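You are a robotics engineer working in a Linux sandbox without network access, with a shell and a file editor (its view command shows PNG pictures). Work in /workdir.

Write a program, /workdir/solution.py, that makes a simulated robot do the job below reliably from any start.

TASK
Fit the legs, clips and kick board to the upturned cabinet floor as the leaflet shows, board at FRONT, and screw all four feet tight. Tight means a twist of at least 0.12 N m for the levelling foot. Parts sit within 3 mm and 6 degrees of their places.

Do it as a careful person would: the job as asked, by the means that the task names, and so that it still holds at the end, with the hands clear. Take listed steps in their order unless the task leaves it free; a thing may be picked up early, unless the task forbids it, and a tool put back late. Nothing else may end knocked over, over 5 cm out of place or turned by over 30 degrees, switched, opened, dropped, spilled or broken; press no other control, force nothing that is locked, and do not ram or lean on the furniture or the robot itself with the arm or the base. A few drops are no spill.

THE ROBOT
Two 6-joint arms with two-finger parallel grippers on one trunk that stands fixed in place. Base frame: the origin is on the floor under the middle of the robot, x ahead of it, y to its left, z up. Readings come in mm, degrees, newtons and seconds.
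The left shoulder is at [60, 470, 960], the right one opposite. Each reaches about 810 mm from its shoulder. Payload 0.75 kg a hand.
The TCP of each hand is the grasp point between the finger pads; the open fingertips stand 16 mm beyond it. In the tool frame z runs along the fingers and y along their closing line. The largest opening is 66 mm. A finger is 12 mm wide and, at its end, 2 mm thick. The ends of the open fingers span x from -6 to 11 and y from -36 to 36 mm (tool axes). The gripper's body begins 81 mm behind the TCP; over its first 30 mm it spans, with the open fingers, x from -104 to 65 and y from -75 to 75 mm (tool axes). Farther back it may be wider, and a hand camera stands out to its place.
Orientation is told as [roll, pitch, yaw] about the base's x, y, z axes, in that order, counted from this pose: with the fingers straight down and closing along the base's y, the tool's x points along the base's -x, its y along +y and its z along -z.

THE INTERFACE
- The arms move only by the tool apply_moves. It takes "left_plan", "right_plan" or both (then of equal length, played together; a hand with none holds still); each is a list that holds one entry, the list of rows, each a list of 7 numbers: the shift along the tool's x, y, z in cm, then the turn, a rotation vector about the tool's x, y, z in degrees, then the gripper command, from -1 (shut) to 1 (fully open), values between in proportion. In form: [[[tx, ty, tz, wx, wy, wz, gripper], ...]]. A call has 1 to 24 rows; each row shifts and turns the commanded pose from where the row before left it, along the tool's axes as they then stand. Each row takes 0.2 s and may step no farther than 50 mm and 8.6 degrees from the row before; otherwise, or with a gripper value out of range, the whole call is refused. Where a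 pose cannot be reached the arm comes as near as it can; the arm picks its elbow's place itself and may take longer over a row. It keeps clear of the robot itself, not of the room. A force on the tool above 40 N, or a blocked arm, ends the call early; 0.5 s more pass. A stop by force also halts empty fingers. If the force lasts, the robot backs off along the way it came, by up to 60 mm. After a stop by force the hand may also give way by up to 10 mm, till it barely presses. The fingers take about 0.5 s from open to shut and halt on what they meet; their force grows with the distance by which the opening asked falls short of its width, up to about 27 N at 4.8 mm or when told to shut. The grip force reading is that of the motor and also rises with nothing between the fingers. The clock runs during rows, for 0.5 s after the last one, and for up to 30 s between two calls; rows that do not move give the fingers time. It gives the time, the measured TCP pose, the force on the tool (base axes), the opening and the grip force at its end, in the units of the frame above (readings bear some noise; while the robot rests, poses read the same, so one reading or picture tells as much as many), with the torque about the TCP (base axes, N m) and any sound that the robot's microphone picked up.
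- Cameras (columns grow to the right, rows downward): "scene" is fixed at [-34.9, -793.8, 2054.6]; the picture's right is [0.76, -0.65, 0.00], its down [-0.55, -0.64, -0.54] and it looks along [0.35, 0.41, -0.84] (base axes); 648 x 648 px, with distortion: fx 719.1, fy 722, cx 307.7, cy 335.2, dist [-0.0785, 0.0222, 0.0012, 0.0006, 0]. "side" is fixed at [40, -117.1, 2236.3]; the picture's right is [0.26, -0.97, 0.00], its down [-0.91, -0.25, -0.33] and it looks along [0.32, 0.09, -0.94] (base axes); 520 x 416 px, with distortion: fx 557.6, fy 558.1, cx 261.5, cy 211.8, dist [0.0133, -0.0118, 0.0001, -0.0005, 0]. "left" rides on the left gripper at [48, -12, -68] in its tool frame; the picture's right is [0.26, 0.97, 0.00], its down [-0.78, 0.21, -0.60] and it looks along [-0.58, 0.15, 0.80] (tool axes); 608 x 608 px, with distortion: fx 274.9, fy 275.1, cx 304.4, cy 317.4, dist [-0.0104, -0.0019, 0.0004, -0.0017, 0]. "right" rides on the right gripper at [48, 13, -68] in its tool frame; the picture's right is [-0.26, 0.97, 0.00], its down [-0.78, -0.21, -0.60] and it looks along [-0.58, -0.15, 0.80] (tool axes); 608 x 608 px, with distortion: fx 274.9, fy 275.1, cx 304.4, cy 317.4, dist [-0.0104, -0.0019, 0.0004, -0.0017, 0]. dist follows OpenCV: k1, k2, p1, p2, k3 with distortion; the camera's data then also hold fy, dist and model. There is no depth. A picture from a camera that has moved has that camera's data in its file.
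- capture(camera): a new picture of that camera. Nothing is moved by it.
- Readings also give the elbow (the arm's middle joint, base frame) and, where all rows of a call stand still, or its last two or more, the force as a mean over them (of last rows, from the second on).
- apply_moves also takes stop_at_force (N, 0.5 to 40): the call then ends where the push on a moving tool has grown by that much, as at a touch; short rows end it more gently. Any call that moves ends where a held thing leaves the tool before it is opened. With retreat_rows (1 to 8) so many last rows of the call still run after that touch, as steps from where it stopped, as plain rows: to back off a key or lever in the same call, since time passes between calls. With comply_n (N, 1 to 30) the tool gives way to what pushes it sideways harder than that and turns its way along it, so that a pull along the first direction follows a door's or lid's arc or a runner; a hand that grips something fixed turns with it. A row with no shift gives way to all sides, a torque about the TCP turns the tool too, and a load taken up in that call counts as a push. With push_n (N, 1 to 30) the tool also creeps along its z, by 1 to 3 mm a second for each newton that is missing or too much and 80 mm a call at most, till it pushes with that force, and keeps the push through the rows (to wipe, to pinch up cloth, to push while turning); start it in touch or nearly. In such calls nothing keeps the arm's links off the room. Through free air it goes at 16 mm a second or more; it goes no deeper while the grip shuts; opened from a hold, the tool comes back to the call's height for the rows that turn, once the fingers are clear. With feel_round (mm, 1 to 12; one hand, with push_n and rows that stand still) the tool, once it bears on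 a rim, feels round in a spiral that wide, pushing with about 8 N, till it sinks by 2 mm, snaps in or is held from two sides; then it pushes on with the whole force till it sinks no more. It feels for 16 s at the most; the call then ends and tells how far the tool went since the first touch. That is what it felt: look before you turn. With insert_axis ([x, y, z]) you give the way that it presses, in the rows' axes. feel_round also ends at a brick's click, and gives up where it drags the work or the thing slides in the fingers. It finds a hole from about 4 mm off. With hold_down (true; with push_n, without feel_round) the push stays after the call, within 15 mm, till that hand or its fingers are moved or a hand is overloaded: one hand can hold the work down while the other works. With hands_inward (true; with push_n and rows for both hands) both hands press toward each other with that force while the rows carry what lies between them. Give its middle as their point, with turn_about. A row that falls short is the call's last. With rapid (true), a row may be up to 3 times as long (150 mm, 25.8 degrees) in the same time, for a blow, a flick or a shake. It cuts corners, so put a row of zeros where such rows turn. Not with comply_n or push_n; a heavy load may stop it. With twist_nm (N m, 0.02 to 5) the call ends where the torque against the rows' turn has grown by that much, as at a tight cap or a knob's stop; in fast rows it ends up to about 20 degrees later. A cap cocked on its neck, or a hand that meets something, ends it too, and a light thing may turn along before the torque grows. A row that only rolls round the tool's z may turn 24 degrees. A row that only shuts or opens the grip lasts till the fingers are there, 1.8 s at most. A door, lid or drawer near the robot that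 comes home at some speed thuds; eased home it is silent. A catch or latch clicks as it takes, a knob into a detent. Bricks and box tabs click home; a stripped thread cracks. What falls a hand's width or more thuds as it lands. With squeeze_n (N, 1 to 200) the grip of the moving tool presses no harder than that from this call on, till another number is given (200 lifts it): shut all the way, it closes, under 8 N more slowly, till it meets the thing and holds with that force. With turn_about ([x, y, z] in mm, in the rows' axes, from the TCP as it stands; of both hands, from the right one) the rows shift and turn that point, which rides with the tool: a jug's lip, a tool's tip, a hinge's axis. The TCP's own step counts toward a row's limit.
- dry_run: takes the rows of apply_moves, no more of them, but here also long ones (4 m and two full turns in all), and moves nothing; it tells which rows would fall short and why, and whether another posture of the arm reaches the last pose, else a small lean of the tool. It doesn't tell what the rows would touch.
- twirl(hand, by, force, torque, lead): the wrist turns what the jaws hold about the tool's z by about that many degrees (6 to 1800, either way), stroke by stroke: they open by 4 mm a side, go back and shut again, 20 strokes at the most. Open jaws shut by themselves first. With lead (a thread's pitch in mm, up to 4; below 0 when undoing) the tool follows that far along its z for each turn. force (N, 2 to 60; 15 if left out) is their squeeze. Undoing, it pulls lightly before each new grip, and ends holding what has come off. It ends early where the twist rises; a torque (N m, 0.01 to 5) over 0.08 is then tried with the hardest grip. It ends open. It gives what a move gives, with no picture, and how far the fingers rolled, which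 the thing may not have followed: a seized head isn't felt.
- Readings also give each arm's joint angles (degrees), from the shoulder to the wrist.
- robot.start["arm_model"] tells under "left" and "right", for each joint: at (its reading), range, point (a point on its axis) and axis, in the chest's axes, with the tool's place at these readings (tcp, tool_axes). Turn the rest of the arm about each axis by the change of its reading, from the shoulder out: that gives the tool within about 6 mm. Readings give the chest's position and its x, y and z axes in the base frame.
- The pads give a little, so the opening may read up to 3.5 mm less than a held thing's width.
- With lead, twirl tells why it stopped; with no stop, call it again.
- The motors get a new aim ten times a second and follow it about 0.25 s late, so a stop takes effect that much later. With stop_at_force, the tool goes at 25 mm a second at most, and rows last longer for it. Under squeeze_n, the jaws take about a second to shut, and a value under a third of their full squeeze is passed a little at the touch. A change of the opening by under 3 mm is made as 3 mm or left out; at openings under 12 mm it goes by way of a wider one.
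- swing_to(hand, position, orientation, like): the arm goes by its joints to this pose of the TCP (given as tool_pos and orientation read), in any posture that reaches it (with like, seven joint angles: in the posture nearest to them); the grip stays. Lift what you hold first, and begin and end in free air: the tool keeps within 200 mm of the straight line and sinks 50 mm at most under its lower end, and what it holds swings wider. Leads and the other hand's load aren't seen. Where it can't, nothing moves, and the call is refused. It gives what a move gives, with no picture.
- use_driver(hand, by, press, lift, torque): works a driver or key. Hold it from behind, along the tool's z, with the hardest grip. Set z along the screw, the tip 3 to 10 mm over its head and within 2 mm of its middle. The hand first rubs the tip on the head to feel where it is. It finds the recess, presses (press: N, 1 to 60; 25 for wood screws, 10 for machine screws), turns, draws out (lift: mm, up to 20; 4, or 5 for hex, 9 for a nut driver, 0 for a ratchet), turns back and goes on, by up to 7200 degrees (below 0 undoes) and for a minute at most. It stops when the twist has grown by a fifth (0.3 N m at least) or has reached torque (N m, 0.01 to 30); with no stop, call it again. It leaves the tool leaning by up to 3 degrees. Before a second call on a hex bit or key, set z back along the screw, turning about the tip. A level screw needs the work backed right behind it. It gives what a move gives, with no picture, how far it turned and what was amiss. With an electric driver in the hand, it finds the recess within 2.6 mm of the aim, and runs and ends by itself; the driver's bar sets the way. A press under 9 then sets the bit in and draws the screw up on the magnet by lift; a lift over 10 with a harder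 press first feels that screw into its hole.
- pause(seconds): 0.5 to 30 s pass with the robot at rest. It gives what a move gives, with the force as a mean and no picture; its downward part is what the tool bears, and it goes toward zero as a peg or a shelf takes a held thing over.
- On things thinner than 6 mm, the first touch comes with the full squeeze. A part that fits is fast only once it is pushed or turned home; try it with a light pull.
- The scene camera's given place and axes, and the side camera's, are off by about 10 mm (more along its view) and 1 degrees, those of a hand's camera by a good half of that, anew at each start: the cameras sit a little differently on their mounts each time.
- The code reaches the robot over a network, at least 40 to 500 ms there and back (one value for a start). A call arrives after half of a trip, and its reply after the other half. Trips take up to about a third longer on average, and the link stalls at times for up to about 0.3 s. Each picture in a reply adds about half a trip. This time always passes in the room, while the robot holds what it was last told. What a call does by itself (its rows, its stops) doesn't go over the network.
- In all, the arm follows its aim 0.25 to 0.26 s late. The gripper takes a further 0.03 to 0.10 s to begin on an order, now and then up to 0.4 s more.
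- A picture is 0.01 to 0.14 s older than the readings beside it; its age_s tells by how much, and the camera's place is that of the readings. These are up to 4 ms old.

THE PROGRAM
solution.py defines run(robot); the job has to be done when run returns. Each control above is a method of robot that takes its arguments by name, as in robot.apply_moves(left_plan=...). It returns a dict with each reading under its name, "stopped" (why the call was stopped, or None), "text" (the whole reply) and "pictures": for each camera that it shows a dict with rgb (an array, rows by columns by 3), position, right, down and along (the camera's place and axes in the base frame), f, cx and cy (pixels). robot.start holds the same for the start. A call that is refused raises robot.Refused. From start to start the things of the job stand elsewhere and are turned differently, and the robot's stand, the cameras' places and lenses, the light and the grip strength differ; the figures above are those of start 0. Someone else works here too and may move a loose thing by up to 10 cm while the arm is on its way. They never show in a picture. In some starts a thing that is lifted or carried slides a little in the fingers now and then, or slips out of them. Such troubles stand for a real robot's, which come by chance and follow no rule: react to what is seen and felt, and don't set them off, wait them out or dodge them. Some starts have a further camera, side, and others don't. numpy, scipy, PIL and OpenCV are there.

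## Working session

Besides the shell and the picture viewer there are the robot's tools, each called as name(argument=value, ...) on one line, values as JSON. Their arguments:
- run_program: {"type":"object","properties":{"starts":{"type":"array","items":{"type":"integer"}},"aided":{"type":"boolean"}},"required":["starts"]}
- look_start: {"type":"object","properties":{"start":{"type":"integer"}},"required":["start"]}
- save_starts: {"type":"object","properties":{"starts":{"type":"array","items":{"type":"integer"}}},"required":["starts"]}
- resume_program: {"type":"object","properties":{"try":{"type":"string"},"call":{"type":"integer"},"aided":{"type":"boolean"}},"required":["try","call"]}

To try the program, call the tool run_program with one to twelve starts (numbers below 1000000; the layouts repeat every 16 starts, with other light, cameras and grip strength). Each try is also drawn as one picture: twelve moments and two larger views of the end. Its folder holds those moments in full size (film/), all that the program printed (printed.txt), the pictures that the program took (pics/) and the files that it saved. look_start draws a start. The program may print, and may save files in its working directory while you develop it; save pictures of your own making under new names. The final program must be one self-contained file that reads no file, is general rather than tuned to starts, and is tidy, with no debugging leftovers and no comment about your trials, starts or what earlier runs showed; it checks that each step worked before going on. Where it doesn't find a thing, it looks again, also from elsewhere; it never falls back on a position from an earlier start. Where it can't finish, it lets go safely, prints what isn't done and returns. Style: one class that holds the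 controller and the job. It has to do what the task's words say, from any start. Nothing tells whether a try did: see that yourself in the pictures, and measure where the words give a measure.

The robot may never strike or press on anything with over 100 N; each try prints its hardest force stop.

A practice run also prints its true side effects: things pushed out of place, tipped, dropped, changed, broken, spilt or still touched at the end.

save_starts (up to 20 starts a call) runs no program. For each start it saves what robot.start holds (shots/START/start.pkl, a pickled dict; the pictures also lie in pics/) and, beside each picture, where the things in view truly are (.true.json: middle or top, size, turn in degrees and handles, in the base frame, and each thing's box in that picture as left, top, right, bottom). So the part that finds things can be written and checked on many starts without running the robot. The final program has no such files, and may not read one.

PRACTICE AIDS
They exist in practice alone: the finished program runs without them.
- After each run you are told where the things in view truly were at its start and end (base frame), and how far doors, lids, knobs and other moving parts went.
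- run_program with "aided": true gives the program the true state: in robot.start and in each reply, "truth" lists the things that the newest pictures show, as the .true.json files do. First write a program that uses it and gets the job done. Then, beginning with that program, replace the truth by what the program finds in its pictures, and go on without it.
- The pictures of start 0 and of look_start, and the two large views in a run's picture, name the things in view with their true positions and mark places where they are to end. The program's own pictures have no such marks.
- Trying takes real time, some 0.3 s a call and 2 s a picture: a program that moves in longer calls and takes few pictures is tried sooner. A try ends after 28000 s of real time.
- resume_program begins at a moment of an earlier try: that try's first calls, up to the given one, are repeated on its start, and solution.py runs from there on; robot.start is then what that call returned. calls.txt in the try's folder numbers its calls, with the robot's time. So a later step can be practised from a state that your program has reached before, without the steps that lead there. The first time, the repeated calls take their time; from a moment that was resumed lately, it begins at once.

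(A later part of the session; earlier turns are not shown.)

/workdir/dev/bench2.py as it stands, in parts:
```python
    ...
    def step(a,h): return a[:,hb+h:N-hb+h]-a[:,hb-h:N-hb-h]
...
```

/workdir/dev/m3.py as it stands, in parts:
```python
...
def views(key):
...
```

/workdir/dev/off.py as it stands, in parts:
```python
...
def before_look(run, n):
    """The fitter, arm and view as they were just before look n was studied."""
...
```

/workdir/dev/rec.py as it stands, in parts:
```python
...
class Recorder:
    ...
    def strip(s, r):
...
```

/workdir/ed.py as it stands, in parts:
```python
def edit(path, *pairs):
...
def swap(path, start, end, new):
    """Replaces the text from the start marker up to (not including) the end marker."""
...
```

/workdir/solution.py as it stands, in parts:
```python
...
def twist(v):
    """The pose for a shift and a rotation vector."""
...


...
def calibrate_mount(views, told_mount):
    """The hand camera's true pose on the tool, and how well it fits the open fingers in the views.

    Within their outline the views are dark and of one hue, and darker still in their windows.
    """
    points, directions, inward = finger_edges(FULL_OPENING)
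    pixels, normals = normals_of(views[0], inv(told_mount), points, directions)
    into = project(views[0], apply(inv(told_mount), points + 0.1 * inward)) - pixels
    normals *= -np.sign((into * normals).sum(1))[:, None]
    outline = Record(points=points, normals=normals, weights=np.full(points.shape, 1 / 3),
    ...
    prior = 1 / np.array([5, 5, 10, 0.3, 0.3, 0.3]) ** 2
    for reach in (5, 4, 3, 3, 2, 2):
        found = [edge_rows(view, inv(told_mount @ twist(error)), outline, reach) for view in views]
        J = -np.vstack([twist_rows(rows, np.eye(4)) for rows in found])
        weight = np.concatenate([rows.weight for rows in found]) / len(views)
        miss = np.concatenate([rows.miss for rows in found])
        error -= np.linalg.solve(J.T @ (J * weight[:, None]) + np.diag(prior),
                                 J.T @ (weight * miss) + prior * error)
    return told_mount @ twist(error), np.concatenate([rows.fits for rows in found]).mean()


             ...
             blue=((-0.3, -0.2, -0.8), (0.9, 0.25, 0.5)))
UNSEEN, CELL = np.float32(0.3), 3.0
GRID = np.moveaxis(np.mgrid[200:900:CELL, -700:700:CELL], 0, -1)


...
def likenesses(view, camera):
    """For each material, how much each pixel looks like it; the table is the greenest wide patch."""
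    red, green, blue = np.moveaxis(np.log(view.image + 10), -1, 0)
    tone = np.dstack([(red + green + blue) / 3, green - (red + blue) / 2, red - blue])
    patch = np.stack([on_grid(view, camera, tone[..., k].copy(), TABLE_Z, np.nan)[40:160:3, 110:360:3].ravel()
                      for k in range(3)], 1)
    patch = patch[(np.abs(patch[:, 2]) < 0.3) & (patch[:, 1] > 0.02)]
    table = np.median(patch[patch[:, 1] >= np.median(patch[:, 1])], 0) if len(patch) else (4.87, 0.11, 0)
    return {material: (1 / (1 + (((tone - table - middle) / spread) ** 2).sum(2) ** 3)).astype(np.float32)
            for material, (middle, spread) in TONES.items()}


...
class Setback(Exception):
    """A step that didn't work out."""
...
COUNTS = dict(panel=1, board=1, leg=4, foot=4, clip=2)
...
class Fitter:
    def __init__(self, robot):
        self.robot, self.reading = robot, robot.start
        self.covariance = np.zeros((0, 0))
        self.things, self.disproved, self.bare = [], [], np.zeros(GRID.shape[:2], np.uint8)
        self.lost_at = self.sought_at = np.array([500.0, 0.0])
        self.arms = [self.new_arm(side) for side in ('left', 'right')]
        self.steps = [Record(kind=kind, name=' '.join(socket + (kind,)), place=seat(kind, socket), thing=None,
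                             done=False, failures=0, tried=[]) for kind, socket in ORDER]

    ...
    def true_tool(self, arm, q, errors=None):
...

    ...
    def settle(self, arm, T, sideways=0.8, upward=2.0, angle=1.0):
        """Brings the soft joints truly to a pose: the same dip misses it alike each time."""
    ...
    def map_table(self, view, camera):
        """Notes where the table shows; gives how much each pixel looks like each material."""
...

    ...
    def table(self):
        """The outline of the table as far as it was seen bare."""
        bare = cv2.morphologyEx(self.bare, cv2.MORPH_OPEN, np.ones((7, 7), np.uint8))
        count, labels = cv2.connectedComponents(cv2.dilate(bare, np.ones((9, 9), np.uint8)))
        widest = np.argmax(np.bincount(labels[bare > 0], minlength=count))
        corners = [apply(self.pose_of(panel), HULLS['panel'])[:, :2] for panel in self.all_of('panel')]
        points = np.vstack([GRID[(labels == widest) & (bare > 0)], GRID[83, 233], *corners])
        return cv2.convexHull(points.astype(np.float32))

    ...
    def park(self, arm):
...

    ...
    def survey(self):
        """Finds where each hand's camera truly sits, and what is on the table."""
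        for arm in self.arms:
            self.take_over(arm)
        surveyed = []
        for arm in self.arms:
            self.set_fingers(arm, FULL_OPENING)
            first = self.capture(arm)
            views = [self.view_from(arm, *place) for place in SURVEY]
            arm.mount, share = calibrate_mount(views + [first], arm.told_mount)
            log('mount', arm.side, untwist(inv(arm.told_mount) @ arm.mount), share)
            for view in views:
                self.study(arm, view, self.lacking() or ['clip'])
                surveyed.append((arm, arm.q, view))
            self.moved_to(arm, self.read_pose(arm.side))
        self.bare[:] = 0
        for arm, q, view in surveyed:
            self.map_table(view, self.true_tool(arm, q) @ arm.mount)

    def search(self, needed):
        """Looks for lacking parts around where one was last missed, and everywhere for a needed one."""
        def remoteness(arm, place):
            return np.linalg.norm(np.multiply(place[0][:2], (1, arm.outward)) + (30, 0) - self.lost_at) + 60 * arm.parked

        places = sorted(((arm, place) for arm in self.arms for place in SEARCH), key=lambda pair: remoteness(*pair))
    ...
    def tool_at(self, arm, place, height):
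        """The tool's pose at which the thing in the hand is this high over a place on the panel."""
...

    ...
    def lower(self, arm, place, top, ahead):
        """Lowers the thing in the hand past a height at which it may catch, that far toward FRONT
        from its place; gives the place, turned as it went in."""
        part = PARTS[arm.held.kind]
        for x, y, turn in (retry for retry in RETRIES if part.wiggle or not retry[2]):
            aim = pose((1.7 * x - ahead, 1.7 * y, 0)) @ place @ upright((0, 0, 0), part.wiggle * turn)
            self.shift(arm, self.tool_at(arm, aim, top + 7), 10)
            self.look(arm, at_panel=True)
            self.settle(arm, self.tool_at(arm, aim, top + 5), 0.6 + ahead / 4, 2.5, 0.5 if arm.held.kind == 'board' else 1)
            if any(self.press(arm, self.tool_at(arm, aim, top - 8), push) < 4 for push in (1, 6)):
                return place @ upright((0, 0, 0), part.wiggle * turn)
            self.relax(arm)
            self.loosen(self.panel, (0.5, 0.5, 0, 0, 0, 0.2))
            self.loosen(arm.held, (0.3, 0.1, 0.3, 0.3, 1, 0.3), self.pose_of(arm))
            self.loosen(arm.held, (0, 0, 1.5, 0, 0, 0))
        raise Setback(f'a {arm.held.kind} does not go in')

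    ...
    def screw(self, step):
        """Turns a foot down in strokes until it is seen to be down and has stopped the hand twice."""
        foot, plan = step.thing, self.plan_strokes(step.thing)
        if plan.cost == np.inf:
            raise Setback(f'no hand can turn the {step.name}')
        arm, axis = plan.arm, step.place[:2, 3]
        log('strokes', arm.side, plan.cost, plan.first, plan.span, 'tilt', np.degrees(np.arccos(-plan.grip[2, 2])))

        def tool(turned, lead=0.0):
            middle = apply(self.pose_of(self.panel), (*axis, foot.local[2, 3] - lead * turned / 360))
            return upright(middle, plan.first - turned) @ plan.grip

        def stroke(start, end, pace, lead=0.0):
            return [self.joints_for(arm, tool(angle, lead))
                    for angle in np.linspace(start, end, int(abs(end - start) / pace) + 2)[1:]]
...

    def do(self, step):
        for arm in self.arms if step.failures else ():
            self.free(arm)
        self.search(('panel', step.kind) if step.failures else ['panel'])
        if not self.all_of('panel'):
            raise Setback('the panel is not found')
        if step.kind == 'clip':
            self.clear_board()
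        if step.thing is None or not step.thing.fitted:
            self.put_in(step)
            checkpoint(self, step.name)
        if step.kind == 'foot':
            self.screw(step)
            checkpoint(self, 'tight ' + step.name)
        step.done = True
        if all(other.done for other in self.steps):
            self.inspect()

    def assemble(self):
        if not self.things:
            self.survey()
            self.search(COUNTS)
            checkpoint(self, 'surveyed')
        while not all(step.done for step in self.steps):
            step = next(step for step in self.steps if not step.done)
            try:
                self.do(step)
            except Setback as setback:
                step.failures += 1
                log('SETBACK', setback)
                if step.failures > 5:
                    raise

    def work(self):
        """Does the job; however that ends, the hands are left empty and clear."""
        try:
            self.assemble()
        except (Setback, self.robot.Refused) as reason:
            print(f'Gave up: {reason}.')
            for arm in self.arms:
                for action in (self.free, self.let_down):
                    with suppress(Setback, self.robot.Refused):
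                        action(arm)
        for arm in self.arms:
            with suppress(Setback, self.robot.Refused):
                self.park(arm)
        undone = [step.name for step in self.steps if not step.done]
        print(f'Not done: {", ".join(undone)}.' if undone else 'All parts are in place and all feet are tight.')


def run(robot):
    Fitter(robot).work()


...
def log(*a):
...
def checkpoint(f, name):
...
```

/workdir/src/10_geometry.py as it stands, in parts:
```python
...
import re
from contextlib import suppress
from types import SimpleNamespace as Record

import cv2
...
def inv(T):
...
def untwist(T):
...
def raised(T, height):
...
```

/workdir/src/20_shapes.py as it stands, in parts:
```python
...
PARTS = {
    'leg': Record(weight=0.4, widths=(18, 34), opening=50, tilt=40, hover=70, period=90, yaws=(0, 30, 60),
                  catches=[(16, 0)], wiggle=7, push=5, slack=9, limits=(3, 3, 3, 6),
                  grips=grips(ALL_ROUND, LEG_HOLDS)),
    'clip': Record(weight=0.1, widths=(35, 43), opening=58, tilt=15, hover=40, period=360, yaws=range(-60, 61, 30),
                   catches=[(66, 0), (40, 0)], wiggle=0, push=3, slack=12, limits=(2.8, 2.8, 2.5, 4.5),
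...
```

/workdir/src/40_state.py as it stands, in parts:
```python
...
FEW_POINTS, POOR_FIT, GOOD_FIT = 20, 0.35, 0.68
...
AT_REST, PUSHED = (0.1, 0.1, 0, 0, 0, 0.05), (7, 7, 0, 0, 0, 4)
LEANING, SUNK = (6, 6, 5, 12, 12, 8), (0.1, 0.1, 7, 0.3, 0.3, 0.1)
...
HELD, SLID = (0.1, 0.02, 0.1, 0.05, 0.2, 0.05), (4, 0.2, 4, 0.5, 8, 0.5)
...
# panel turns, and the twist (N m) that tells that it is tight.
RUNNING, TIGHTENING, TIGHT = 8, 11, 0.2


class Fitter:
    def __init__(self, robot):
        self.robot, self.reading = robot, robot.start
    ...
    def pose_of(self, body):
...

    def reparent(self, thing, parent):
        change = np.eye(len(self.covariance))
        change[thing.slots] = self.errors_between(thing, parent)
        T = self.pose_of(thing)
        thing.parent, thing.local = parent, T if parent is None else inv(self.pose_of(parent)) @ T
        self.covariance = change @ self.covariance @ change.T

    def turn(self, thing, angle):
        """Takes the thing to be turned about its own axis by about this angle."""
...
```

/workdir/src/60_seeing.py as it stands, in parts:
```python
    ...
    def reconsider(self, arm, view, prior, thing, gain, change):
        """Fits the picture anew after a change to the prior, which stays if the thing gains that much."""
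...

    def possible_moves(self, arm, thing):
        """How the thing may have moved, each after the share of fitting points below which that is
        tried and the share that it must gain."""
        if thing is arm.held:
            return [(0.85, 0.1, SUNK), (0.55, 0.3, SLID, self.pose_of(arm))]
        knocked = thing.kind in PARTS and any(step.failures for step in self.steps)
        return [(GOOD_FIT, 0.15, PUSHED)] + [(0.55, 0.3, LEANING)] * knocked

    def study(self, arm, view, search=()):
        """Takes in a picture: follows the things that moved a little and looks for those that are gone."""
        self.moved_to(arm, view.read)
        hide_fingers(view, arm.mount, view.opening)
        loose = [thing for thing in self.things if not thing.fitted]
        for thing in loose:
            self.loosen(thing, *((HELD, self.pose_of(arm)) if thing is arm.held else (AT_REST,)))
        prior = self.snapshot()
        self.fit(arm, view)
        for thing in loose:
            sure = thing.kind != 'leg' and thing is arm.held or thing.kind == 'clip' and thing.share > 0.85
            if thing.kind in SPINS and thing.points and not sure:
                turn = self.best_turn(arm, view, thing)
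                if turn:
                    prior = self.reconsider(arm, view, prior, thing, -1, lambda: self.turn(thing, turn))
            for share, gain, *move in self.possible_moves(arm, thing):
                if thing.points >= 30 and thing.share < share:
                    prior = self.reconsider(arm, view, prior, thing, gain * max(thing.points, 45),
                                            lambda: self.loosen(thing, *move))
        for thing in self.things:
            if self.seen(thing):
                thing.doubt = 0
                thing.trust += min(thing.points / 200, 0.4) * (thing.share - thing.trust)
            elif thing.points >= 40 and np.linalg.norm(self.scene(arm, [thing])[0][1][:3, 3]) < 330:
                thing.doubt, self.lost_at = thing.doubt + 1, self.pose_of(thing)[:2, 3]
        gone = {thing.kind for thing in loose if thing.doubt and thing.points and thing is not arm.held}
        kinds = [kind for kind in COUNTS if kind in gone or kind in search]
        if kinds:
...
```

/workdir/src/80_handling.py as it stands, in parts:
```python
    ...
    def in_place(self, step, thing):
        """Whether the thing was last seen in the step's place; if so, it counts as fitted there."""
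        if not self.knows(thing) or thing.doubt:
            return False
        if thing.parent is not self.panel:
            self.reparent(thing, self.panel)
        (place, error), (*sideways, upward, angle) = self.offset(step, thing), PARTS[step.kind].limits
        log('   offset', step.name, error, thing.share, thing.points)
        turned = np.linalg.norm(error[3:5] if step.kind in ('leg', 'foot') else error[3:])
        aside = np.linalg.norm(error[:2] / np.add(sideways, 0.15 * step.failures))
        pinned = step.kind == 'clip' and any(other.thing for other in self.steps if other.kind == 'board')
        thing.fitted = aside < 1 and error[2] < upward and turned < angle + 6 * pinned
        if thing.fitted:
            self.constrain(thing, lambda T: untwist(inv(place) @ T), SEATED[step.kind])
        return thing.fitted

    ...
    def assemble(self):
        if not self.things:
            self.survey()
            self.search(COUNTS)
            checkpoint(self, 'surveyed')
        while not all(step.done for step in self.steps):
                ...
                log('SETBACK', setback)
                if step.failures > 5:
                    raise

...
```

```bash
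cd /workdir && cat > /tmp/e.py <<'E'
from ed import *
edit('10', "from contextlib import suppress\n", "from contextlib import suppress\nfrom functools import partial\n")
swap('60', "    def possible_moves(", "    def study(", '''    def possible_moves(self, arm, thing):
        """How the thing may have moved, each after the share of fitting points below which that is
        tried and the share that it must gain."""
        loosen, sag = partial(self.loosen, thing), partial(self.sag, thing)
        if thing is arm.held:
            return [(0.85, 0.1, partial(sag, 0)), (0.55, 0.3, partial(loosen, SLID, self.pose_of(arm))),
                    (0.55, 0.3, partial(sag, 20)), (0.55, 0.3, partial(sag, 40))]
        knocked = thing.kind in PARTS and any(step.failures for step in self.steps)
        return [(GOOD_FIT, 0.15, partial(loosen, PUSHED))] + [(0.55, 0.3, partial(loosen, LEANING))] * knocked

''')
edit('60', '''            for share, gain, *move in self.possible_moves(arm, thing):
                if thing.points >= 30 and thing.share < share:
                    prior = self.reconsider(arm, view, prior, thing, gain * max(thing.points, 45),
                                            lambda: self.loosen(thing, *move))
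''', '''            for share, gain, move in self.possible_moves(arm, thing):
                if thing.points >= 30 and thing.share < share:
                    prior = self.reconsider(arm, view, prior, thing, gain * max(thing.points, 45), move)
''', "lambda: self.turn(thing, turn))", "partial(self.turn, thing, turn))")
edit('40', '''    def reparent(self, thing, parent):''', '''    def sag(self, thing, depth):
        """Takes the thing to have sunk in the fingers by about this much."""
        thing.local = inv(self.pose_of(thing.parent)) @ raised(self.pose_of(thing), -depth)
        self.loosen(thing, SUNK)

    def reparent(self, thing, parent):''')
edit('80', "0.15 * step.failures", "0.1 * step.failures", "if step.failures > 5:", "if step.failures > PATIENCE:")
edit('40', "RUNNING, TIGHTENING, TIGHT = 8, 11, 0.2\n", "RUNNING, TIGHTENING, TIGHT = 8, 11, 0.2\n\n# How many setbacks a step may have.\nPATIENCE = 8\n")
E
cat ed.py; PYTHONPATH=/workdir python3 /tmp/e.py
cat > /tmp/t.py <<'E'
exec(open('/workdir/dev/off.py').read())
VERBOSE=True
for n in (63,65,67,69,79,81,91):
    f,arm,view=before_look('runs/025_start66',n)
    t=arm.held; a=untwist(t.local); t0=time.process_time()
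    f.study(arm,view,view.search)
    print(n,a,untwist(t.local),round(t.share,2),t.points,round(time.process_time()-t0,1))
E
python3 /tmp/t.py
```

```text
def edit(path, *pairs):
    path = '/workdir/src/' + [f for f in __import__('os').listdir('/workdir/src') if f.startswith(path)][0]
    s = open(path).read()
    for a, b in zip(pairs[::2], pairs[1::2]):
        assert s.count(a) == 1, (path, s.count(a), a)
        s = s.replace(a, b)
    open(path, 'w').write(s)
def swap(path, start, end, new):
    """Replaces the text from the start marker up to (not including) the end marker."""
    path = '/workdir/src/' + [f for f in __import__('os').listdir('/workdir/src') if f.startswith(path)][0]
    s = open(path).read(); assert s.count(start) == 1, (s.count(start), start)
    i = s.index(start); j = s.index(end, i + 1) if end else len(s)
    open(path, 'w').write(s[:i] + new + s[j:])
    again leg 9.4 24.8 20.2 0.83
63 [  31.38   -0.     35.55 -132.77  -76.37   47.99] [  31.84    0.14   35.5  -132.86  -75.77   48.74] 0.79 94 2.6
    again leg 9.0 -45.0 -45.0 0.17
    again leg 27.0 -45.0 -45.0 0.31
    again leg 27.0 -45.0 3.4 0.64
65 [  31.84    0.14   35.5  -132.86  -75.77   48.74] [  58.17    0.23   66.71 -133.14  -76.05   48.07] 0.64 76 8.8
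    again leg 9.0 -42.0 -42.0 0.12
    again leg 27.0 -42.0 -20.6 0.36
    again leg 27.0 -42.0 -0.4 0.59
67 [  31.84    0.14   35.51 -132.86  -75.78   48.73] [  61.99    0.41   67.76 -133.29  -76.18   48.22] 0.59 69 5.8
    again leg 9.0 -45.0 -45.0 0.13
    again leg 27.0 -45.0 -45.0 0.11
    again leg 27.0 -45.0 -13.8 0.41
    again leg 27.0 -45.0 -18.4 0.36
69 [  31.84    0.14   35.51 -132.86  -75.78   48.73] [  31.84    0.14   35.51 -132.86  -75.78   48.73] 0.11 90 3.9
    again leg 9.0 -45.0 -45.0 0.23
    again leg 27.0 -45.0 -45.0 0.33
    again leg 27.0 -45.0 -22.6 0.2
    again leg 27.0 -45.0 -28.8 0.18
79 [  31.84    0.14   35.51 -132.86  -75.78   48.73] [  31.84    0.14   35.51 -132.86  -75.78   48.73] 0.09 90 7.9
    again leg 7.8 -35.8 -35.8 0.33
    again leg 23.4 -35.8 -35.8 0.29
    again leg 23.4 -35.8 -29.0 0.3
    again leg 23.4 -35.8 -25.4 0.28
81 [  31.84    0.14   35.51 -132.86  -75.78   48.73] [  31.84    0.14   35.51 -132.86  -75.78   48.73] 0.15 78 8.8
    again leg 8.9 -45.4 -2.0 0.55
91 [  31.84    0.14   35.51 -132.86  -75.78   48.73] [  58.56    0.32   66.62 -133.55  -76.36   47.59] 0.55 74 2.6
```

```bash
cd /workdir && cat > /tmp/e.py <<'E'
from ed import *
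edit('40', '''        self.loosen(thing, SUNK)
''', '''        self.loosen(thing, SUNK)
        self.loosen(thing, np.multiply(SLID, depth / 80), self.pose_of(thing.parent))
''')
E
PYTHONPATH=/workdir python3 /tmp/e.py; python3 /tmp/t.py
```

```text
    again leg 9.4 24.8 20.2 0.83
63 [  31.38   -0.     35.55 -132.77  -76.37   47.99] [  31.84    0.14   35.5  -132.86  -75.77   48.74] 0.79 94 2.2
    again leg 9.0 -45.0 -45.0 0.17
    again leg 27.0 -45.0 -45.0 0.31
    again leg 27.0 -45.0 22.4 0.91
65 [  31.84    0.14   35.5  -132.86  -75.77   48.74] [  57.88    0.16   70.06 -135.59  -77.47   44.41] 0.91 75 7.0
    again leg 9.0 -42.0 -42.0 0.12
    again leg 27.0 -42.0 -20.6 0.36
    again leg 27.0 -42.0 5.0 0.67
67 [  31.84    0.14   35.51 -132.86  -75.78   48.73] [  63.5    -0.01   65.73 -132.14  -75.41   49.43] 0.67 70 5.0
    again leg 9.0 -45.0 -45.0 0.13
    again leg 27.0 -45.0 -45.0 0.11
    again leg 27.0 -45.0 -9.0 0.46
    again leg 27.0 -45.0 15.6 0.82
69 [  31.84    0.14   35.51 -132.86  -75.78   48.73] [  67.78   -0.73   60.94 -128.93  -73.24   53.43] 0.82 68 4.6
    again leg 9.0 -45.0 -45.0 0.23
    again leg 27.0 -45.0 -45.0 0.33
    again leg 27.0 -45.0 -22.6 0.27
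    again leg 27.0 -45.0 -8.0 0.5
79 [  31.84    0.14   35.51 -132.86  -75.78   48.73] [  31.84    0.14   35.51 -132.86  -75.78   48.73] 0.09 90 7.6
    again leg 7.8 -35.8 -35.8 0.33
    again leg 23.4 -35.8 -35.8 0.29
    again leg 23.4 -35.8 -29.0 0.29
    again leg 23.4 -35.8 -2.0 0.57
81 [  31.84    0.14   35.51 -132.86  -75.78   48.73] [  54.28   -0.4    69.64 -137.2   -78.08   41.63] 0.57 65 9.6
    again leg 8.9 -45.4 -2.0 0.55
91 [  31.84    0.14   35.51 -132.86  -75.78   48.73] [  58.56    0.32   66.62 -133.55  -76.36   47.59] 0.55 74 3.1
```

```bash
cd /workdir && grep -E 'look .*H:0\.([0-4]|5[0-5])' runs/02[0345]_*/debug.txt | grep -v '/0' | sed -E 's/(.*)debug.txt:\[([0-9]+)\].* ([a-z]{2}[0-9]+H:[^ ]+).*/\1 \2 \3/' | head -80
```

```text
(no output)
```

```bash
cd /workdir && grep -E 'look .*H:0\.([0-4]|5[0-5])' runs/02[0345]_*/debug.txt | sed -E 's/(.*)\/debug.txt:\[([0-9]+)\].* ([a-z]{2}[0-9]+H:[^ ]+).*/\1 \2 \3/' > /tmp/low.txt; wc -l /tmp/low.txt; cat > /tmp/t.py <<'E'
exec(open('/workdir/dev/off.py').read())
for line in open('/tmp/low.txt'):
    run,n,what=line.split()
    if int(what.split('/')[1].strip('?'))<30: continue
    try: f,arm,view=before_look(run,int(n))
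    except Exception as e: print(line.strip(),'ERR',e); continue
    if not hasattr(f,'sought_at'): f.sought_at=f.lost_at
    t=arm.held; a=t.local
    f.study(arm,view,view.search)
    print(line.strip(),untwist(inv(a)@t.local),round(t.share,2),t.points, flush=True)
E
timeout 550 python3 /tmp/t.py
```

```text
78 /tmp/low.txt
runs/020_start42 152 cl3H:0.51/74 [-0.06  0.05 -0.05  0.06 -0.06  0.14] 0.51 74
runs/020_start42 306 fo12H:0.49/69 [-0.28  0.05  0.22  0.15  0.41  0.16] 0.49 69
runs/020_start42 308 fo12H:0.41/74 [-0.14  0.02  0.06  0.07  0.15  0.08] 0.41 74
runs/020_start42 414 fo11H:0.38/78 [-0.05 -0.07  0.04 -0.   -0.1   0.  ] 0.38 78
runs/020_start42 416 fo11H:0.49/77 [-0.08 -0.05 -0.   -0.01  0.04  0.02] 0.49 77
runs/020_start42 647 fo1H:0.47/75 [-0.07 -0.05  0.   -0.01  0.07  0.02] 0.47 75
runs/020_start42 649 fo1H:0.52/73 [-0.01 -0.02  0.   -0.01  0.02  0.  ] 0.52 73
runs/020_start46 276 bo1H:0.39/38 [-0.16 -0.63  0.06 -0.31  0.17 -0.03] 0.39 38
runs/020_start47 37 le6H:0.36/89 [ 0.65 -2.8   0.52 -2.17 -0.85 -1.75] 0.37 89
runs/020_start47 39 le6H:0.35/77 [-0.01 -0.03 -0.    0.02  0.08  0.32] 0.35 77
runs/020_start47 82 le5H:0.32/84? [-0.13 -0.06  0.1  -0.01  0.05 -0.04] 0.33 83
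runs/020_start47 84 le5H:0.31/65?? [-0.01  0.    0.    0.01  0.01  0.01] 0.24 66
runs/020_start47 86 le5H:0.28/67??? [0. 0. 0. 0. 0. 0.] 0.33 64
runs/020_start47 94 le5H:0.23/74???? [-0. -0. -0.  0.  0.  0.] 0.21 61
runs/020_start47 100 le5H:0.30/61????? [-0.  0.  0.  0.  0.  0.] 0.26 61
runs/020_start47 110 le5H:0.24/70?????? [0. 0. 0. 0. 0. 0.] 0.27 70
runs/020_start47 117 le5H:0.25/65??????? [-0.  0. -0.  0.  0.  0.] 0.24 62
runs/020_start47 124 le5H:0.37/63 [ 3.38  0.6   2.44  1.63 -3.58 -0.03] 0.43 60
runs/020_start47 132 le5H:0.31/58? [-0.  0. -0.  0.  0. -0.] 0.31 58
runs/020_start47 138 le5H:0.21/68?? [-0.97 -0.23 -0.04 -0.    0.76  0.04] 0.41 61
runs/020_start47 145 le5H:0.35/62 [ -1.9   -0.86 -11.94  -0.64   1.84  -0.59] 0.4 53
runs/020_start47 165 le5H:0.53/86 [ 1.3  -2.86  0.56 -2.49 -1.72 -1.51] 0.53 86
runs/020_start47 167 le5H:0.51/74 [-0.12 -0.19  0.05 -0.11 -0.06 -0.17] 0.51 74
runs/020_start47 169 le5H:0.49/70 [-0.1  -0.12  0.01 -0.07 -0.1  -0.21] 0.5 70
runs/020_start47 190 le7H:0.38/84 [-0.09 -0.18  0.17  0.01 -0.02 -0.02] 0.34 86
runs/020_start47 192 le7H:0.34/76? [-0. -0.  0. -0.  0.  0.] 0.34 76
runs/020_start47 194 le7H:0.31/70?? [-0. -0.  0. -0.  0.  0.] 0.31 70
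runs/020_start47 215 le8H:0.44/82 [ 3.1  -1.35  0.62 -0.63 -2.99 -0.54] 0.44 82
runs/020_start47 217 le8H:0.35/72? [ 0.  0. -0. -0.  0. -0.] 0.33 72
runs/020_start47 219 le8H:0.41/68 [ 0.09 -0.34  0.02 -0.05 -0.23 -0.32] 0.38 68
runs/020_start47 264 cl4H:0.55/155 [ 2.73 -1.38  0.16 -0.82 -2.05 -2.3 ] 0.53 154
runs/020_start47 520 fo9H:0.48/56 [ 1.23 -1.77  0.57 -1.71 -1.09  0.01] 0.52 56
runs/020_start47 522 fo9H:0.54/61 [-0.08 -0.07  0.06  0.05  0.17  0.16] 0.55 60
runs/020_start47 628 fo10H:0.45/69 [ 0.99 -2.39  0.58 -2.05 -1.02  0.33] 0.43 67
runs/020_start48 477 fo12H:0.44/78 [-0.36 -0.15  0.11 -0.18  0.18  0.01] 0.46 78
runs/020_start48 479 fo12H:0.45/77 [-0.15 -0.03  0.07 -0.04  0.03  0.01] 0.45 77
runs/020_start48 594 fo9H:0.55/74 [-0.26 -0.49  0.12 -0.54  0.2  -0.08] 0.55 74
runs/020_start51 95 le8H:0.43/88 [-0.33 -0.21  0.14 -0.25  0.33 -0.18] 0.43 88
runs/023_start54 290 fo11H:0.48/61 [ 0.06 -0.12  0.02 -0.06 -0.03 -0.09] 0.48 61
runs/023_start54 292 fo11H:0.52/61 [ 0.08 -0.08  0.01 -0.09 -0.1   0.04] 0.52 61
runs/023_start58 293 fo12H:0.47/80 [-0.13  0.06  0.01  0.14  0.22 -0.  ] 0.48 80
runs/023_start58 404 fo8H:0.41/80 [ 0.01 -0.    0.07  0.03 -0.08  0.04] 0.41 80
runs/023_start58 406 fo8H:0.44/79 [-0.01 -0.02 -0.02 -0.05  0.05  0.01] 0.44 79
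runs/023_start58 673 fo5H:0.39/74 [ 0.04  0.07  0.    0.05  0.03 -0.  ] 0.39 74
runs/023_start58 675 fo5H:0.42/73 [-0.    0.04 -0.01 -0.    0.05 -0.01] 0.42 73
runs/023_start60 311 fo11H:0.54/78 [-0.09  0.04  0.03  0.12  0.06 -0.01] 0.54 78
runs/023_start61 210 cl3H:0.45/142 [ 0.11 -0.17  0.21 -0.33 -0.5  -0.07] 0.45 142
runs/023_start61 266 bo1H:0.54/41 [-0.01  0.07 -0.03  0.06  0.01  0.05] 0.54 41
runs/023_start61 268 bo1H:0.54/41 [ 0.02  0.06 -0.02  0.04 -0.01  0.03] 0.54 41
runs/023_start61 324 fo11H:0.54/74 [ 0.   -0.01  0.02  0.09  0.05  0.02] 0.54 74
runs/023_start61 326 fo11H:0.54/79 [-0.06  0.02  0.01  0.01  0.05 -0.11] 0.54 79
runs/023_start64 313 fo11H:0.51/78 [-0.17 -0.01  0.11  0.11  0.18  0.05] 0.51 78
runs/023_start64 315 fo11H:0.42/77 [-0.05  0.01  0.04  0.08  0.08  0.03] 0.42 77
runs/023_start64 463 fo12H:0.40/77 [-0.22 -0.13  0.13 -0.21  0.24  0.1 ] 0.4 77
runs/023_start64 465 fo12H:0.49/76 [-0.14 -0.14  0.04 -0.22  0.22 -0.07] 0.49 76
runs/023_start64 598 fo9H:0.49/70 [-0.07 -0.08  0.   -0.21  0.1  -0.05] 0.49 70
runs/023_start65 415 fo6H:0.53/58 [ 0.03  0.07 -0.02  0.13 -0.06  0.05] 0.53 58
runs/023_start65 417 fo6H:0.55/55 [-0.03 -0.03  0.    0.06 -0.02 -0.05] 0.55 55
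runs/024_start71 227 cl3H:0.43/91 [-0.06  0.08  0.01  0.1   0.06  0.14] 0.43 91
runs/025_start66 65 le6H:0.10/90? [ -1.31  -2.04 -43.2   -3.42   2.07  -0.1 ] 0.91 75
runs/025_start66 67 le6H:0.12/90?? [  2.16   4.15 -43.52   0.8   -0.28  -0.09] 0.67 70
runs/025_start66 69 le6H:0.11/90??? [  4.78   9.99 -42.61   4.7   -2.06  -0.04] 0.82 68
runs/025_start66 79 le6H:0.09/90???? [ 0. -0. -0. -0.  0. -0.] 0.09 90
runs/025_start66 81 le6H:0.15/78????? [ -3.05  -3.88 -40.55  -5.28   3.52  -0.  ] 0.57 65
runs/025_start66 91 le6H:0.55/74 [  0.24   0.24 -41.01  -0.94   0.52  -0.11] 0.55 74
runs/025_start70 237 cl12H:0.55/123 [-0.13  0.04  0.03  0.08  0.17  0.01] 0.55 123
runs/025_start73 345 fo11H:0.51/76 [-0.05 -0.07  0.06 -0.05 -0.03  0.35] 0.51 76
runs/025_start73 347 fo11H:0.45/77 [-0.02 -0.04  0.03 -0.01 -0.02  0.02] 0.45 77
runs/025_start76 413 fo10H:0.52/77 [-0.22  0.03  0.13  0.04  0.28 -0.1 ] 0.52 77
runs/025_start77 638 fo12H:0.45/60 [ 0.08  0.08 -0.02  0.04 -0.01 -0.01] 0.45 60
runs/025_start79 432 fo9H:0.53/73 [ 0.05  0.    0.02  0.01  0.02 -0.01] 0.53 73
runs/025_start79 457 fo10H:0.51/71 [-0.29 -0.08  0.15 -0.08  0.38  0.05] 0.51 71
runs/025_start79 459 fo10H:0.51/73 [-0.19 -0.06  0.1  -0.08  0.29  0.02] 0.51 73
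runs/025_start79 556 fo12H:0.51/67 [-0.07 -0.05  0.06  0.03 -0.03 -0.01] 0.51 67
runs/025_start84 709 fo10H:0.51/45 [ 0.    0.1   0.06  0.12 -0.04  0.01] 0.51 45
```

```bash
cd /workdir && grep -h 'mount' runs/02[0345]_*/debug.txt | awk '{print $NF}' | sort -n | tr '\n' ' '; echo; grep 'mount' runs/020_start47/debug.txt; grep -n 'log(\|checkpoint(' src/*.py | cut -c1-120; awk 'length>120 {print FILENAME": "FNR": "length}' src/*.py; head -5 runs/025_start66/calls.txt; ls runs/025_start66 | head -40
```

```text
one one one one one one one one one one one one one one one one one one one one one one one one one one one one one one one one one one one one one one one one one one one one one one one one one one one one one one one one one one one one one one one one one one one one one one one one one one one one one one one one one one one one one one one one one one one one one one one one one one one one one one one one one one one one one one one one one one one one one one one one one one one one one one one one one one one one one one one one one one one one one one one one one one one one one one one one one one one one one one one one one one one one one one one one one one one one one one one one one one one one one one one one one one one one one one one one one one one one one one one one one one one one one one one one one one one one one one one one one one one one one one one one one one one one one one one one one one one one one one one one one one one one one one one one one one one one one one one one one one one one one one one one one one one one one one one one one one one one one one one one one one one one one one one one one one one one one one one one one one one one one one one one one one one one one one one one one one one one one one one one one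 one one one one one 0.67 0.67 0.82 0.82 0.83 0.83 0.83 0.84 0.84 0.84 0.85 0.85 0.86 0.86 0.86 0.87 0.87 0.87 0.87 0.88 0.88 0.88 0.89 0.89 0.89 0.89 0.89 0.89 0.89 0.9 0.9 0.9 0.9 0.9 0.9 0.9 0.9 0.9 0.9 0.9 0.91 0.91 0.91 0.91 0.91 0.91 0.91 0.92 0.92 0.92 0.92 0.92 0.93 0.93 0.93 0.93 0.93 0.93 0.93 0.93 0.93 0.93 0.94 0.94 0.94 0.94 0.94 0.94 0.94 0.95 0.95 0.95 0.95 0.95 0.95 0.95 0.95 0.95 0.95 0.95 0.96 0.96 0.96 0.96 0.96 0.96 0.96 0.97 0.98 0.98 
[14] mount left [ 2.95  1.18 -9.46  0.12  0.34 -0.11] 0.96
[26] mount right [ 2.94  1.66  8.48 -0.29  0.53 -0.24] 0.91
[497] !! stopped: stopped in row 3 (left hand): the torque grew by the amount asked; the commanded pose is now the measured one
[504] !! stopped: stopped in row 3 (left hand): the torque grew by the amount asked; the commanded pose is now the measured one
[605] !! stopped: stopped in row 4 (right hand): the torque grew by the amount asked; the commanded pose is now the measured one
[612] !! stopped: stopped in row 3 (right hand): the torque grew by the amount asked; the commanded pose is now the measured one
[692] !! stopped: stopped in row 10 (left hand): the torque grew by the amount asked; the commanded pose is now the measured one
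[699] !! stopped: stopped in row 3 (left hand): the torque grew by the amount asked; the commanded pose is now the measured one
[783] !! stopped: stopped in row 4 (right hand): the torque grew by the amount asked; the commanded pose is now the measured one
[789] !! stopped: stopped in row 4 (right hand): the torque grew by the amount asked; the commanded pose is now the measured one
src/20_shapes.py:13:FACES = np.log(np.reshape(list(COLOURS.values()), (-1, 3)))
src/30_pictures.py:114:    level, gain = np.log(colour + 10), weights.mean(1, keepdims=True)
src/30_pictures.py:130:        smooth = np.log(cv2.GaussianBlur(view.image, (0, 0), blur) + 10)
src/30_pictures.py:187:    level = np.log(sample(view.image, pixels).mean(1) + 10)[in_sight(view, pixels)]
src/30_pictures.py:202:    levels = np.log([view.image + 10 for view in views])
src/30_pictures.py:204:    background = np.log(varying.clip(0.04, 0.1)) + 2 * light.clip(4.4, 4.9)
src/32_seeds.py:54:    red, green, blue = np.moveaxis(np.log(view.image + 10), -1, 0)
src/50_motion.py:141:            log('   settle', np.array(self.miss(arm, T)), arm.trim)
src/50_motion.py:174:        log('   pressed', np.array(self.miss(arm, T)), self.reading[arm.side + '_force'])
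src/60_seeing.py:133:        log('    seed', kind, T[:2, 3], thing.share, thing.points)
src/60_seeing.py:229:        log('    again', thing.kind, gain, merit, self.merit(arm, view, thing), thing.share)
src/80_handling.py:34:            log('mount', arm.side, untwist(inv(arm.told_mount) @ arm.mount), share)
src/80_handling.py:53:            log('search', self.lacking())
src/80_handling.py:70:        log('   approach', change, room)
src/80_handling.py:85:        log('   width', self.width(arm), self.reading[arm.side + '_grasp_force'])
src/80_handling.py:197:            log('plan', step.name, self.pose_of(thing)[:3, 3], plan.arm.side, plan.cost, 'tilt', 
src/80_handling.py:205:                log('   like', cost)
src/80_handling.py:239:        log('   offset', step.name, error, thing.share, thing.points)
src/80_handling.py:262:            log('inspect', plan.arm.side, plan.cost)
src/80_handling.py:278:        checkpoint(self, 'held ' + step.name)
src/80_handling.py:306:        log('strokes', arm.side, plan.cost, plan.first, plan.span, 'tilt', np.degrees(np.arccos(-
src/80_handling.py:327:            log('   width', self.width(arm), self.reading[arm.side + '_grasp_force'])
src/80_handling.py:333:            log('   stroke', angle, np.array(self.miss(arm, tool(angle))), self.width(arm), self.
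src/80_handling.py:343:            log('   foot', turned, foot.local[:3, 3], lean_of(foot.local), foot.share, stops, idl
src/80_handling.py:393:            checkpoint(self, step.name)
src/80_handling.py:396:            checkpoint(self, 'tight ' + step.name)
src/80_handling.py:405:            checkpoint(self, 'surveyed')
src/80_handling.py:412:                log('SETBACK', setback)
src/80_handling.py: 46: 121
src/80_handling.py: 197: 242
src/80_handling.py: 223: 123
src/80_handling.py: 333: 165
1 1.0 s swing_to
2 2.2 s swing_to
3 3.7 s apply_moves
4 4.1 s capture
5 7.5 s apply_moves
calls.txt
cp_0024_surveyed.pkl
cp_0063_held_rear_left_leg.pkl
cp_0114_held_rear_left_leg.pkl
cp_0131_rear_left_leg.pkl
cp_0146_held_rear_right_leg.pkl
cp_0161_rear_right_leg.pkl
cp_0172_held_front_left_leg.pkl
cp_0192_front_left_leg.pkl
cp_0204_held_front_right_leg.pkl
cp_0223_front_right_leg.pkl
cp_0235_held_front_right_clip.pkl
cp_0259_front_right_clip.pkl
cp_0271_held_front_left_clip.pkl
cp_0295_front_left_clip.pkl
cp_0366_held_front_board.pkl
cp_0394_front_board.pkl
cp_0433_held_rear_left_foot.pkl
cp_0449_rear_left_foot.pkl
cp_0561_tight_rear_left_foot.pkl
cp_0577_held_rear_right_foot.pkl
cp_0590_rear_right_foot.pkl
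cp_0687_tight_rear_right_foot.pkl
cp_0699_held_front_left_foot.pkl
cp_0710_front_left_foot.pkl
cp_0782_tight_front_left_foot.pkl
cp_0795_held_front_right_foot.pkl
cp_0809_front_right_foot.pkl
cp_0879_tight_front_right_foot.pkl
debug.txt
film
film.png
log.pkl
pics
printed.txt
solution.py
st
```

```bash
cd /workdir && grep '\] mount' runs/02[0345]_*/debug.txt | awk '$NF<0.84'; cat dev/t12.py | head -40; ls dev
```

```text
runs/020_start46/debug.txt:[26] mount right [-1.38 -0.3  -4.88  0.06 -0.07 -0.33] 0.67
runs/020_start49/debug.txt:[26] mount right [-1.42 -3.38  5.17 -0.11 -0.27  0.07] 0.82
runs/020_start51/debug.txt:[14] mount left [ 1.26  6.92 -1.04 -0.04  0.2  -0.04] 0.83
runs/020_start51/debug.txt:[26] mount right [ 6.85  2.72  8.11 -0.03  0.19  0.13] 0.67
runs/020_start52/debug.txt:[14] mount left [ 2.25 -3.17 -2.24  0.19 -0.11 -0.06] 0.83
runs/023_start55/debug.txt:[24] mount right [-1.32 -3.41  6.95 -0.    0.35  0.18] 0.83
runs/024_start69/debug.txt:[24] mount right [-0.97 -5.6  12.08  0.01 -0.08 -0.33] 0.82
exec(open('/workdir/dev/off.py').read())
VERB='v' in sys.argv; sys.argv=[a for a in sys.argv if a!='v']
def log(*a):
    if VERB: print(*[round(x,2) if isinstance(x,float) else x for x in a])
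for n in map(int,sys.argv[1:]):
    L=load(f'runs/007_start{n}'); f=Fitter(Fake(L)); V=views_of(f,L); tt=start_truth(n); t0=time.time(); out=''; ims=[]
    for arm in f.arms:
        vs=V[arm.side]; shut=vs.pop(1)
        arm.mount,sh=calibrate_mount(vs+[read_picture(L[0]["reply"]["pictures"][arm.side])],arm.told_mount)
        for k,v in enumerate(vs):
            f.study(arm,v,[k for k in COUNTS if len(f.all_of(k))<COUNTS[k]]); out+=f'{len(f.things)} '
            log('view',arm.side,k,' '.join(f'{t.kind[0]}:{t.share:.2f}/{t.points}' for t in f.things if t.points)); ims.append(drawn(f,arm,v,1,f'{n} {arm.side}{k}'))
    mont(ims,4,f'v/s{n}.png')
    D=f.pose_of(f.panel)@inv(tt[0][1]) if f.all_of('panel') else np.eye(4)
    for th in f.things:
        c=[untwist(inv(D@T)@f.pose_of(th)) for k,T,_ in tt if k==th.kind]
        if not c: continue
        e=min(c,key=lambda e:np.linalg.norm(e[:3])); per={'leg':90,'foot':0.001}.get(th.kind,360)
        out+=f' {th.kind[0]}{np.linalg.norm(e[:3]):.0f}/{wrapped(e[5],per):.0f}'+('?' if th.doubt else '')
    print(n,f'{time.time()-t0:.0f}s',out,untwist(D)[[0,1,5]],flush=True)
b2.py
b3.py
b5.py
b5s.py
base.py
bench.py
bench0.py
bench2.py
col.py
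doubts.py
draw.py
drop.py
e1.py
e2.py
e3.py
endoff.py
err1.py
fing.py
fr.py
fr2.py
fr3.py
fr4.py
fs.py
full.py
geo1.py
geo2.py
geo3.py
geo4.py
kick.py
kin.py
lifts.py
m1.py
m2.py
m3.py
m4.py
m5.py
m6.py
mem.py
off.py
pairs.py
pairs2.py
rec.py
res.py
scat.py
screws.py
slides.py
stops.py
t1.py
t10.py
t11.py
t12.py
t13.py
t14.py
t15.py
t16.py
t17.py
t18.py
t2.py
t20.py
t3.py
t4.py
t5.py
t6.py
t7.py
t8.py
t9.py
tab.py
tab2.py
u1.py
u2.py
u3.py
undo.py
vis0.py
w44.py
w50.py
wrap.py
x1.py
x2.py
x3.py
x4.py
x5.py
x6.py
x7.py
zoom.py
```

```bash
cd /workdir && cat > /tmp/e.py <<'E'
from ed import *
edit('30', '''"""The hand camera's true pose on the tool, and how well it fits the open fingers in the views.''',
     '''"""The hand camera's true pose on the tool, from the open fingers in its views.''',
     "    return told_mount @ twist(error), np.concatenate([rows.fits for rows in found]).mean()\n",
     "    return told_mount @ twist(error)\n")
edit('32', '''UNSEEN, CELL = np.float32(0.3), 3.0
GRID = np.moveaxis(np.mgrid[200:900:CELL, -700:700:CELL], 0, -1)
''', '''UNSEEN = np.float32(0.3)

# A level grid over all that the arms can reach, a sample of its inner cells, and its middle.
CELL = 3.0
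GRID = np.moveaxis(np.mgrid[200:900:CELL, -700:700:CELL], 0, -1)
INNER = np.s_[40:160:3, 110:360:3]
MIDDLE = GRID[INNER].mean((0, 1))
''', "np.nan)[40:160:3, 110:360:3].ravel()\n                      for k in range(3)], 1)", "np.nan)[INNER].ravel() for k in range(3)], 1)")
edit('40', "        self.lost_at = self.sought_at = np.array([500.0, 0.0])\n", "        self.lost_at = self.sought_at = MIDDLE\n        self.surveyed = False\n")
edit('70', "GRID[83, 233], *corners", "MIDDLE, *corners")
edit('80', '''        surveyed = []
''', '''        studied = []
''', '''            arm.mount, share = calibrate_mount(views + [first], arm.told_mount)
            log('mount', arm.side, untwist(inv(arm.told_mount) @ arm.mount), share)
''', '''            arm.mount = calibrate_mount(views + [first], arm.told_mount)
            log('mount', arm.side, untwist(inv(arm.told_mount) @ arm.mount))
''', "surveyed.append((arm, arm.q, view))", "studied.append((arm, arm.q, view))",
'''        for arm, q, view in surveyed:
            self.map_table(view, self.true_tool(arm, q) @ arm.mount)
''', '''        for arm, q, view in studied:
            self.map_table(view, self.true_tool(arm, q) @ arm.mount)
        self.search(COUNTS)
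        self.surveyed = True
        checkpoint(self, 'surveyed')
''', '''            return np.linalg.norm(np.multiply(place[0][:2], (1, arm.outward)) + (30, 0) - self.lost_at) + 60 * arm.parked
''', '''            in_view = np.multiply(place[0][:2], (1, arm.outward)) + (30, 0)
            return np.linalg.norm(in_view - self.lost_at) + 60 * arm.parked
''', '''            self.settle(arm, self.tool_at(arm, aim, top + 5), 0.6 + ahead / 4, 2.5, 0.5 if arm.held.kind == 'board' else 1)
''', '''            self.settle(arm, self.tool_at(arm, aim, top + 5), 0.6 + ahead / 4, 2.5, angle)
''', '''        part = PARTS[arm.held.kind]
        for x, y, turn in''', '''        part, angle = PARTS[arm.held.kind], 0.5 if arm.held.kind == 'board' else 1
        for x, y, turn in''',
'''            log('inspect', plan.arm.side, plan.cost)
''', '''            if plan.cost == np.inf:
                raise Setback(f'no hand can look at the {clip.name}')
            log('inspect', plan.arm.side, plan.cost)
''', '''    def do(self, step):
''', '''    def do(self, step):
        if not self.surveyed:
            self.survey()
''')
swap('80', "    def assemble(self):", "def run(robot):", '''    def assemble(self):
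        """Takes the steps in the leaflet's order, and each one again after a setback."""
        while not all(step.done for step in self.steps):
            step = next(step for step in self.steps if not step.done)
            try:
                self.do(step)
            except Setback as setback:
                step.failures += 1
                log('SETBACK', setback)
                print(f'Setback with the {step.name}: {setback}.')
                if step.failures > PATIENCE:
                    raise

    def work(self):
        """Does the job; however that ends, the hands are left empty and clear."""
        try:
            self.assemble()
        except Exception as reason:
            print(f'Gave up: {reason}.')
            for arm in self.arms:
                for action in (self.free, self.let_down):
                    with suppress(Exception):
                        action(arm)
        for arm in self.arms:
            with suppress(Setback, self.robot.Refused):
                self.park(arm)
        undone = [step.name for step in self.steps if not step.done]
        print(f'Not done: {", ".join(undone)}.' if undone else 'All parts are in place and all feet are tight.')


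''')
E
PYTHONPATH=/workdir python3 /tmp/e.py
cat > final.sh <<'E'
#!/bin/bash
# final.sh -> the final program, without the development calls
cd /workdir; cat src/*.py | grep -vE '^\s*(log|checkpoint)\(' > solution.py; python3 -m py_compile solution.py && wc -l solution.py
awk 'length>120 {print FNR": "length}' solution.py; grep -nE '(^|[^.a-z_])(log|checkpoint|open|pickle|truth)\b' solution.py
E
chmod +x final.sh; ./final.sh; python3 -m pyflakes solution.py 2>&1 | head; grep -n "calibrate_mount" dev/*.py | cut -c1-100
```

```text
2056 solution.py
357:    """Points that far outside the three-cornered window in the pad of each open finger."""
640:    """The hand camera's true pose on the tool, from the open fingers in its views.
1082:        """Moves along joint positions and rests at the last; the fingers open first."""
python3.13: No module named pyflakes
dev/m1.py:12:        m,share=calibrate_mount([v[0]]+v[2:5],v[1],arm.told_mount); print(a,[x.opening 
dev/m4.py:7:    V,shut=views(key); m,share=calibrate_mount(V,C[key]['told']); e=untwist(inv(C[key]['
dev/m6.py:5:    V,shut=views(key); m,share=calibrate_mount(V,C[key]['told']); light=np.log([v.image+
dev/mem.py:9:    arm.mount,sh=calibrate_mount(vs+[read_picture(L[0]["reply"]["pictures"][arm.side])]
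dev/t1.py:8:        t=time.time(); arm.mount,sh=calibrate_mount(V[arm.side],arm.told_mount); print(r
dev/t11.py:6:        arm.mount,sh=calibrate_mount(vs,shut,arm.told_mount)
dev/t12.py:9:        arm.mount,sh=calibrate_mount(vs+[read_picture(L[0]["reply"]["pictures"][arm.sid
dev/t13.py:7:    arm=f.arms[0]; vs=V['left']; shut=vs.pop(1); arm.mount,sh=calibrate_mount(vs,shut,a
dev/t14.py:7:    arm=f.arms[0]; vs=V['left']; shut=vs.pop(1); arm.mount,sh=calibrate_mount(vs,shut,a
dev/t15.py:8:    arm=f.arms[0]; vs=V['left']; shut=vs.pop(1); arm.mount,sh=calibrate_mount(vs,shut,a
dev/t16.py:6:    arm=f.arms[0]; vs=V['left']; shut=vs.pop(1); arm.mount,sh=calibrate_mount(vs,shut,a
dev/t2.py:9:        arm.mount,sh=calibrate_mount(V[arm.side],arm.told_mount)
dev/t20.py:18:        arm.mount,sh=calibrate_mount(vs,shut,arm.told_mount)
dev/t3.py:43:        arm.mount,sh=calibrate_mount(V[arm.side][:5],arm.told_mount)
dev/t4.py:5:    m,sh=calibrate_mount(V[arm.side],arm.told_mount); print(untwist(inv(arm.told_mount)@
dev/t5.py:8:        arm.mount,sh=calibrate_mount(vs,shut,arm.told_mount); print(n,arm.side,untwist(i
dev/t6.py:10:        arm.mount,sh=calibrate_mount(vs,shut,arm.told_mount)
```

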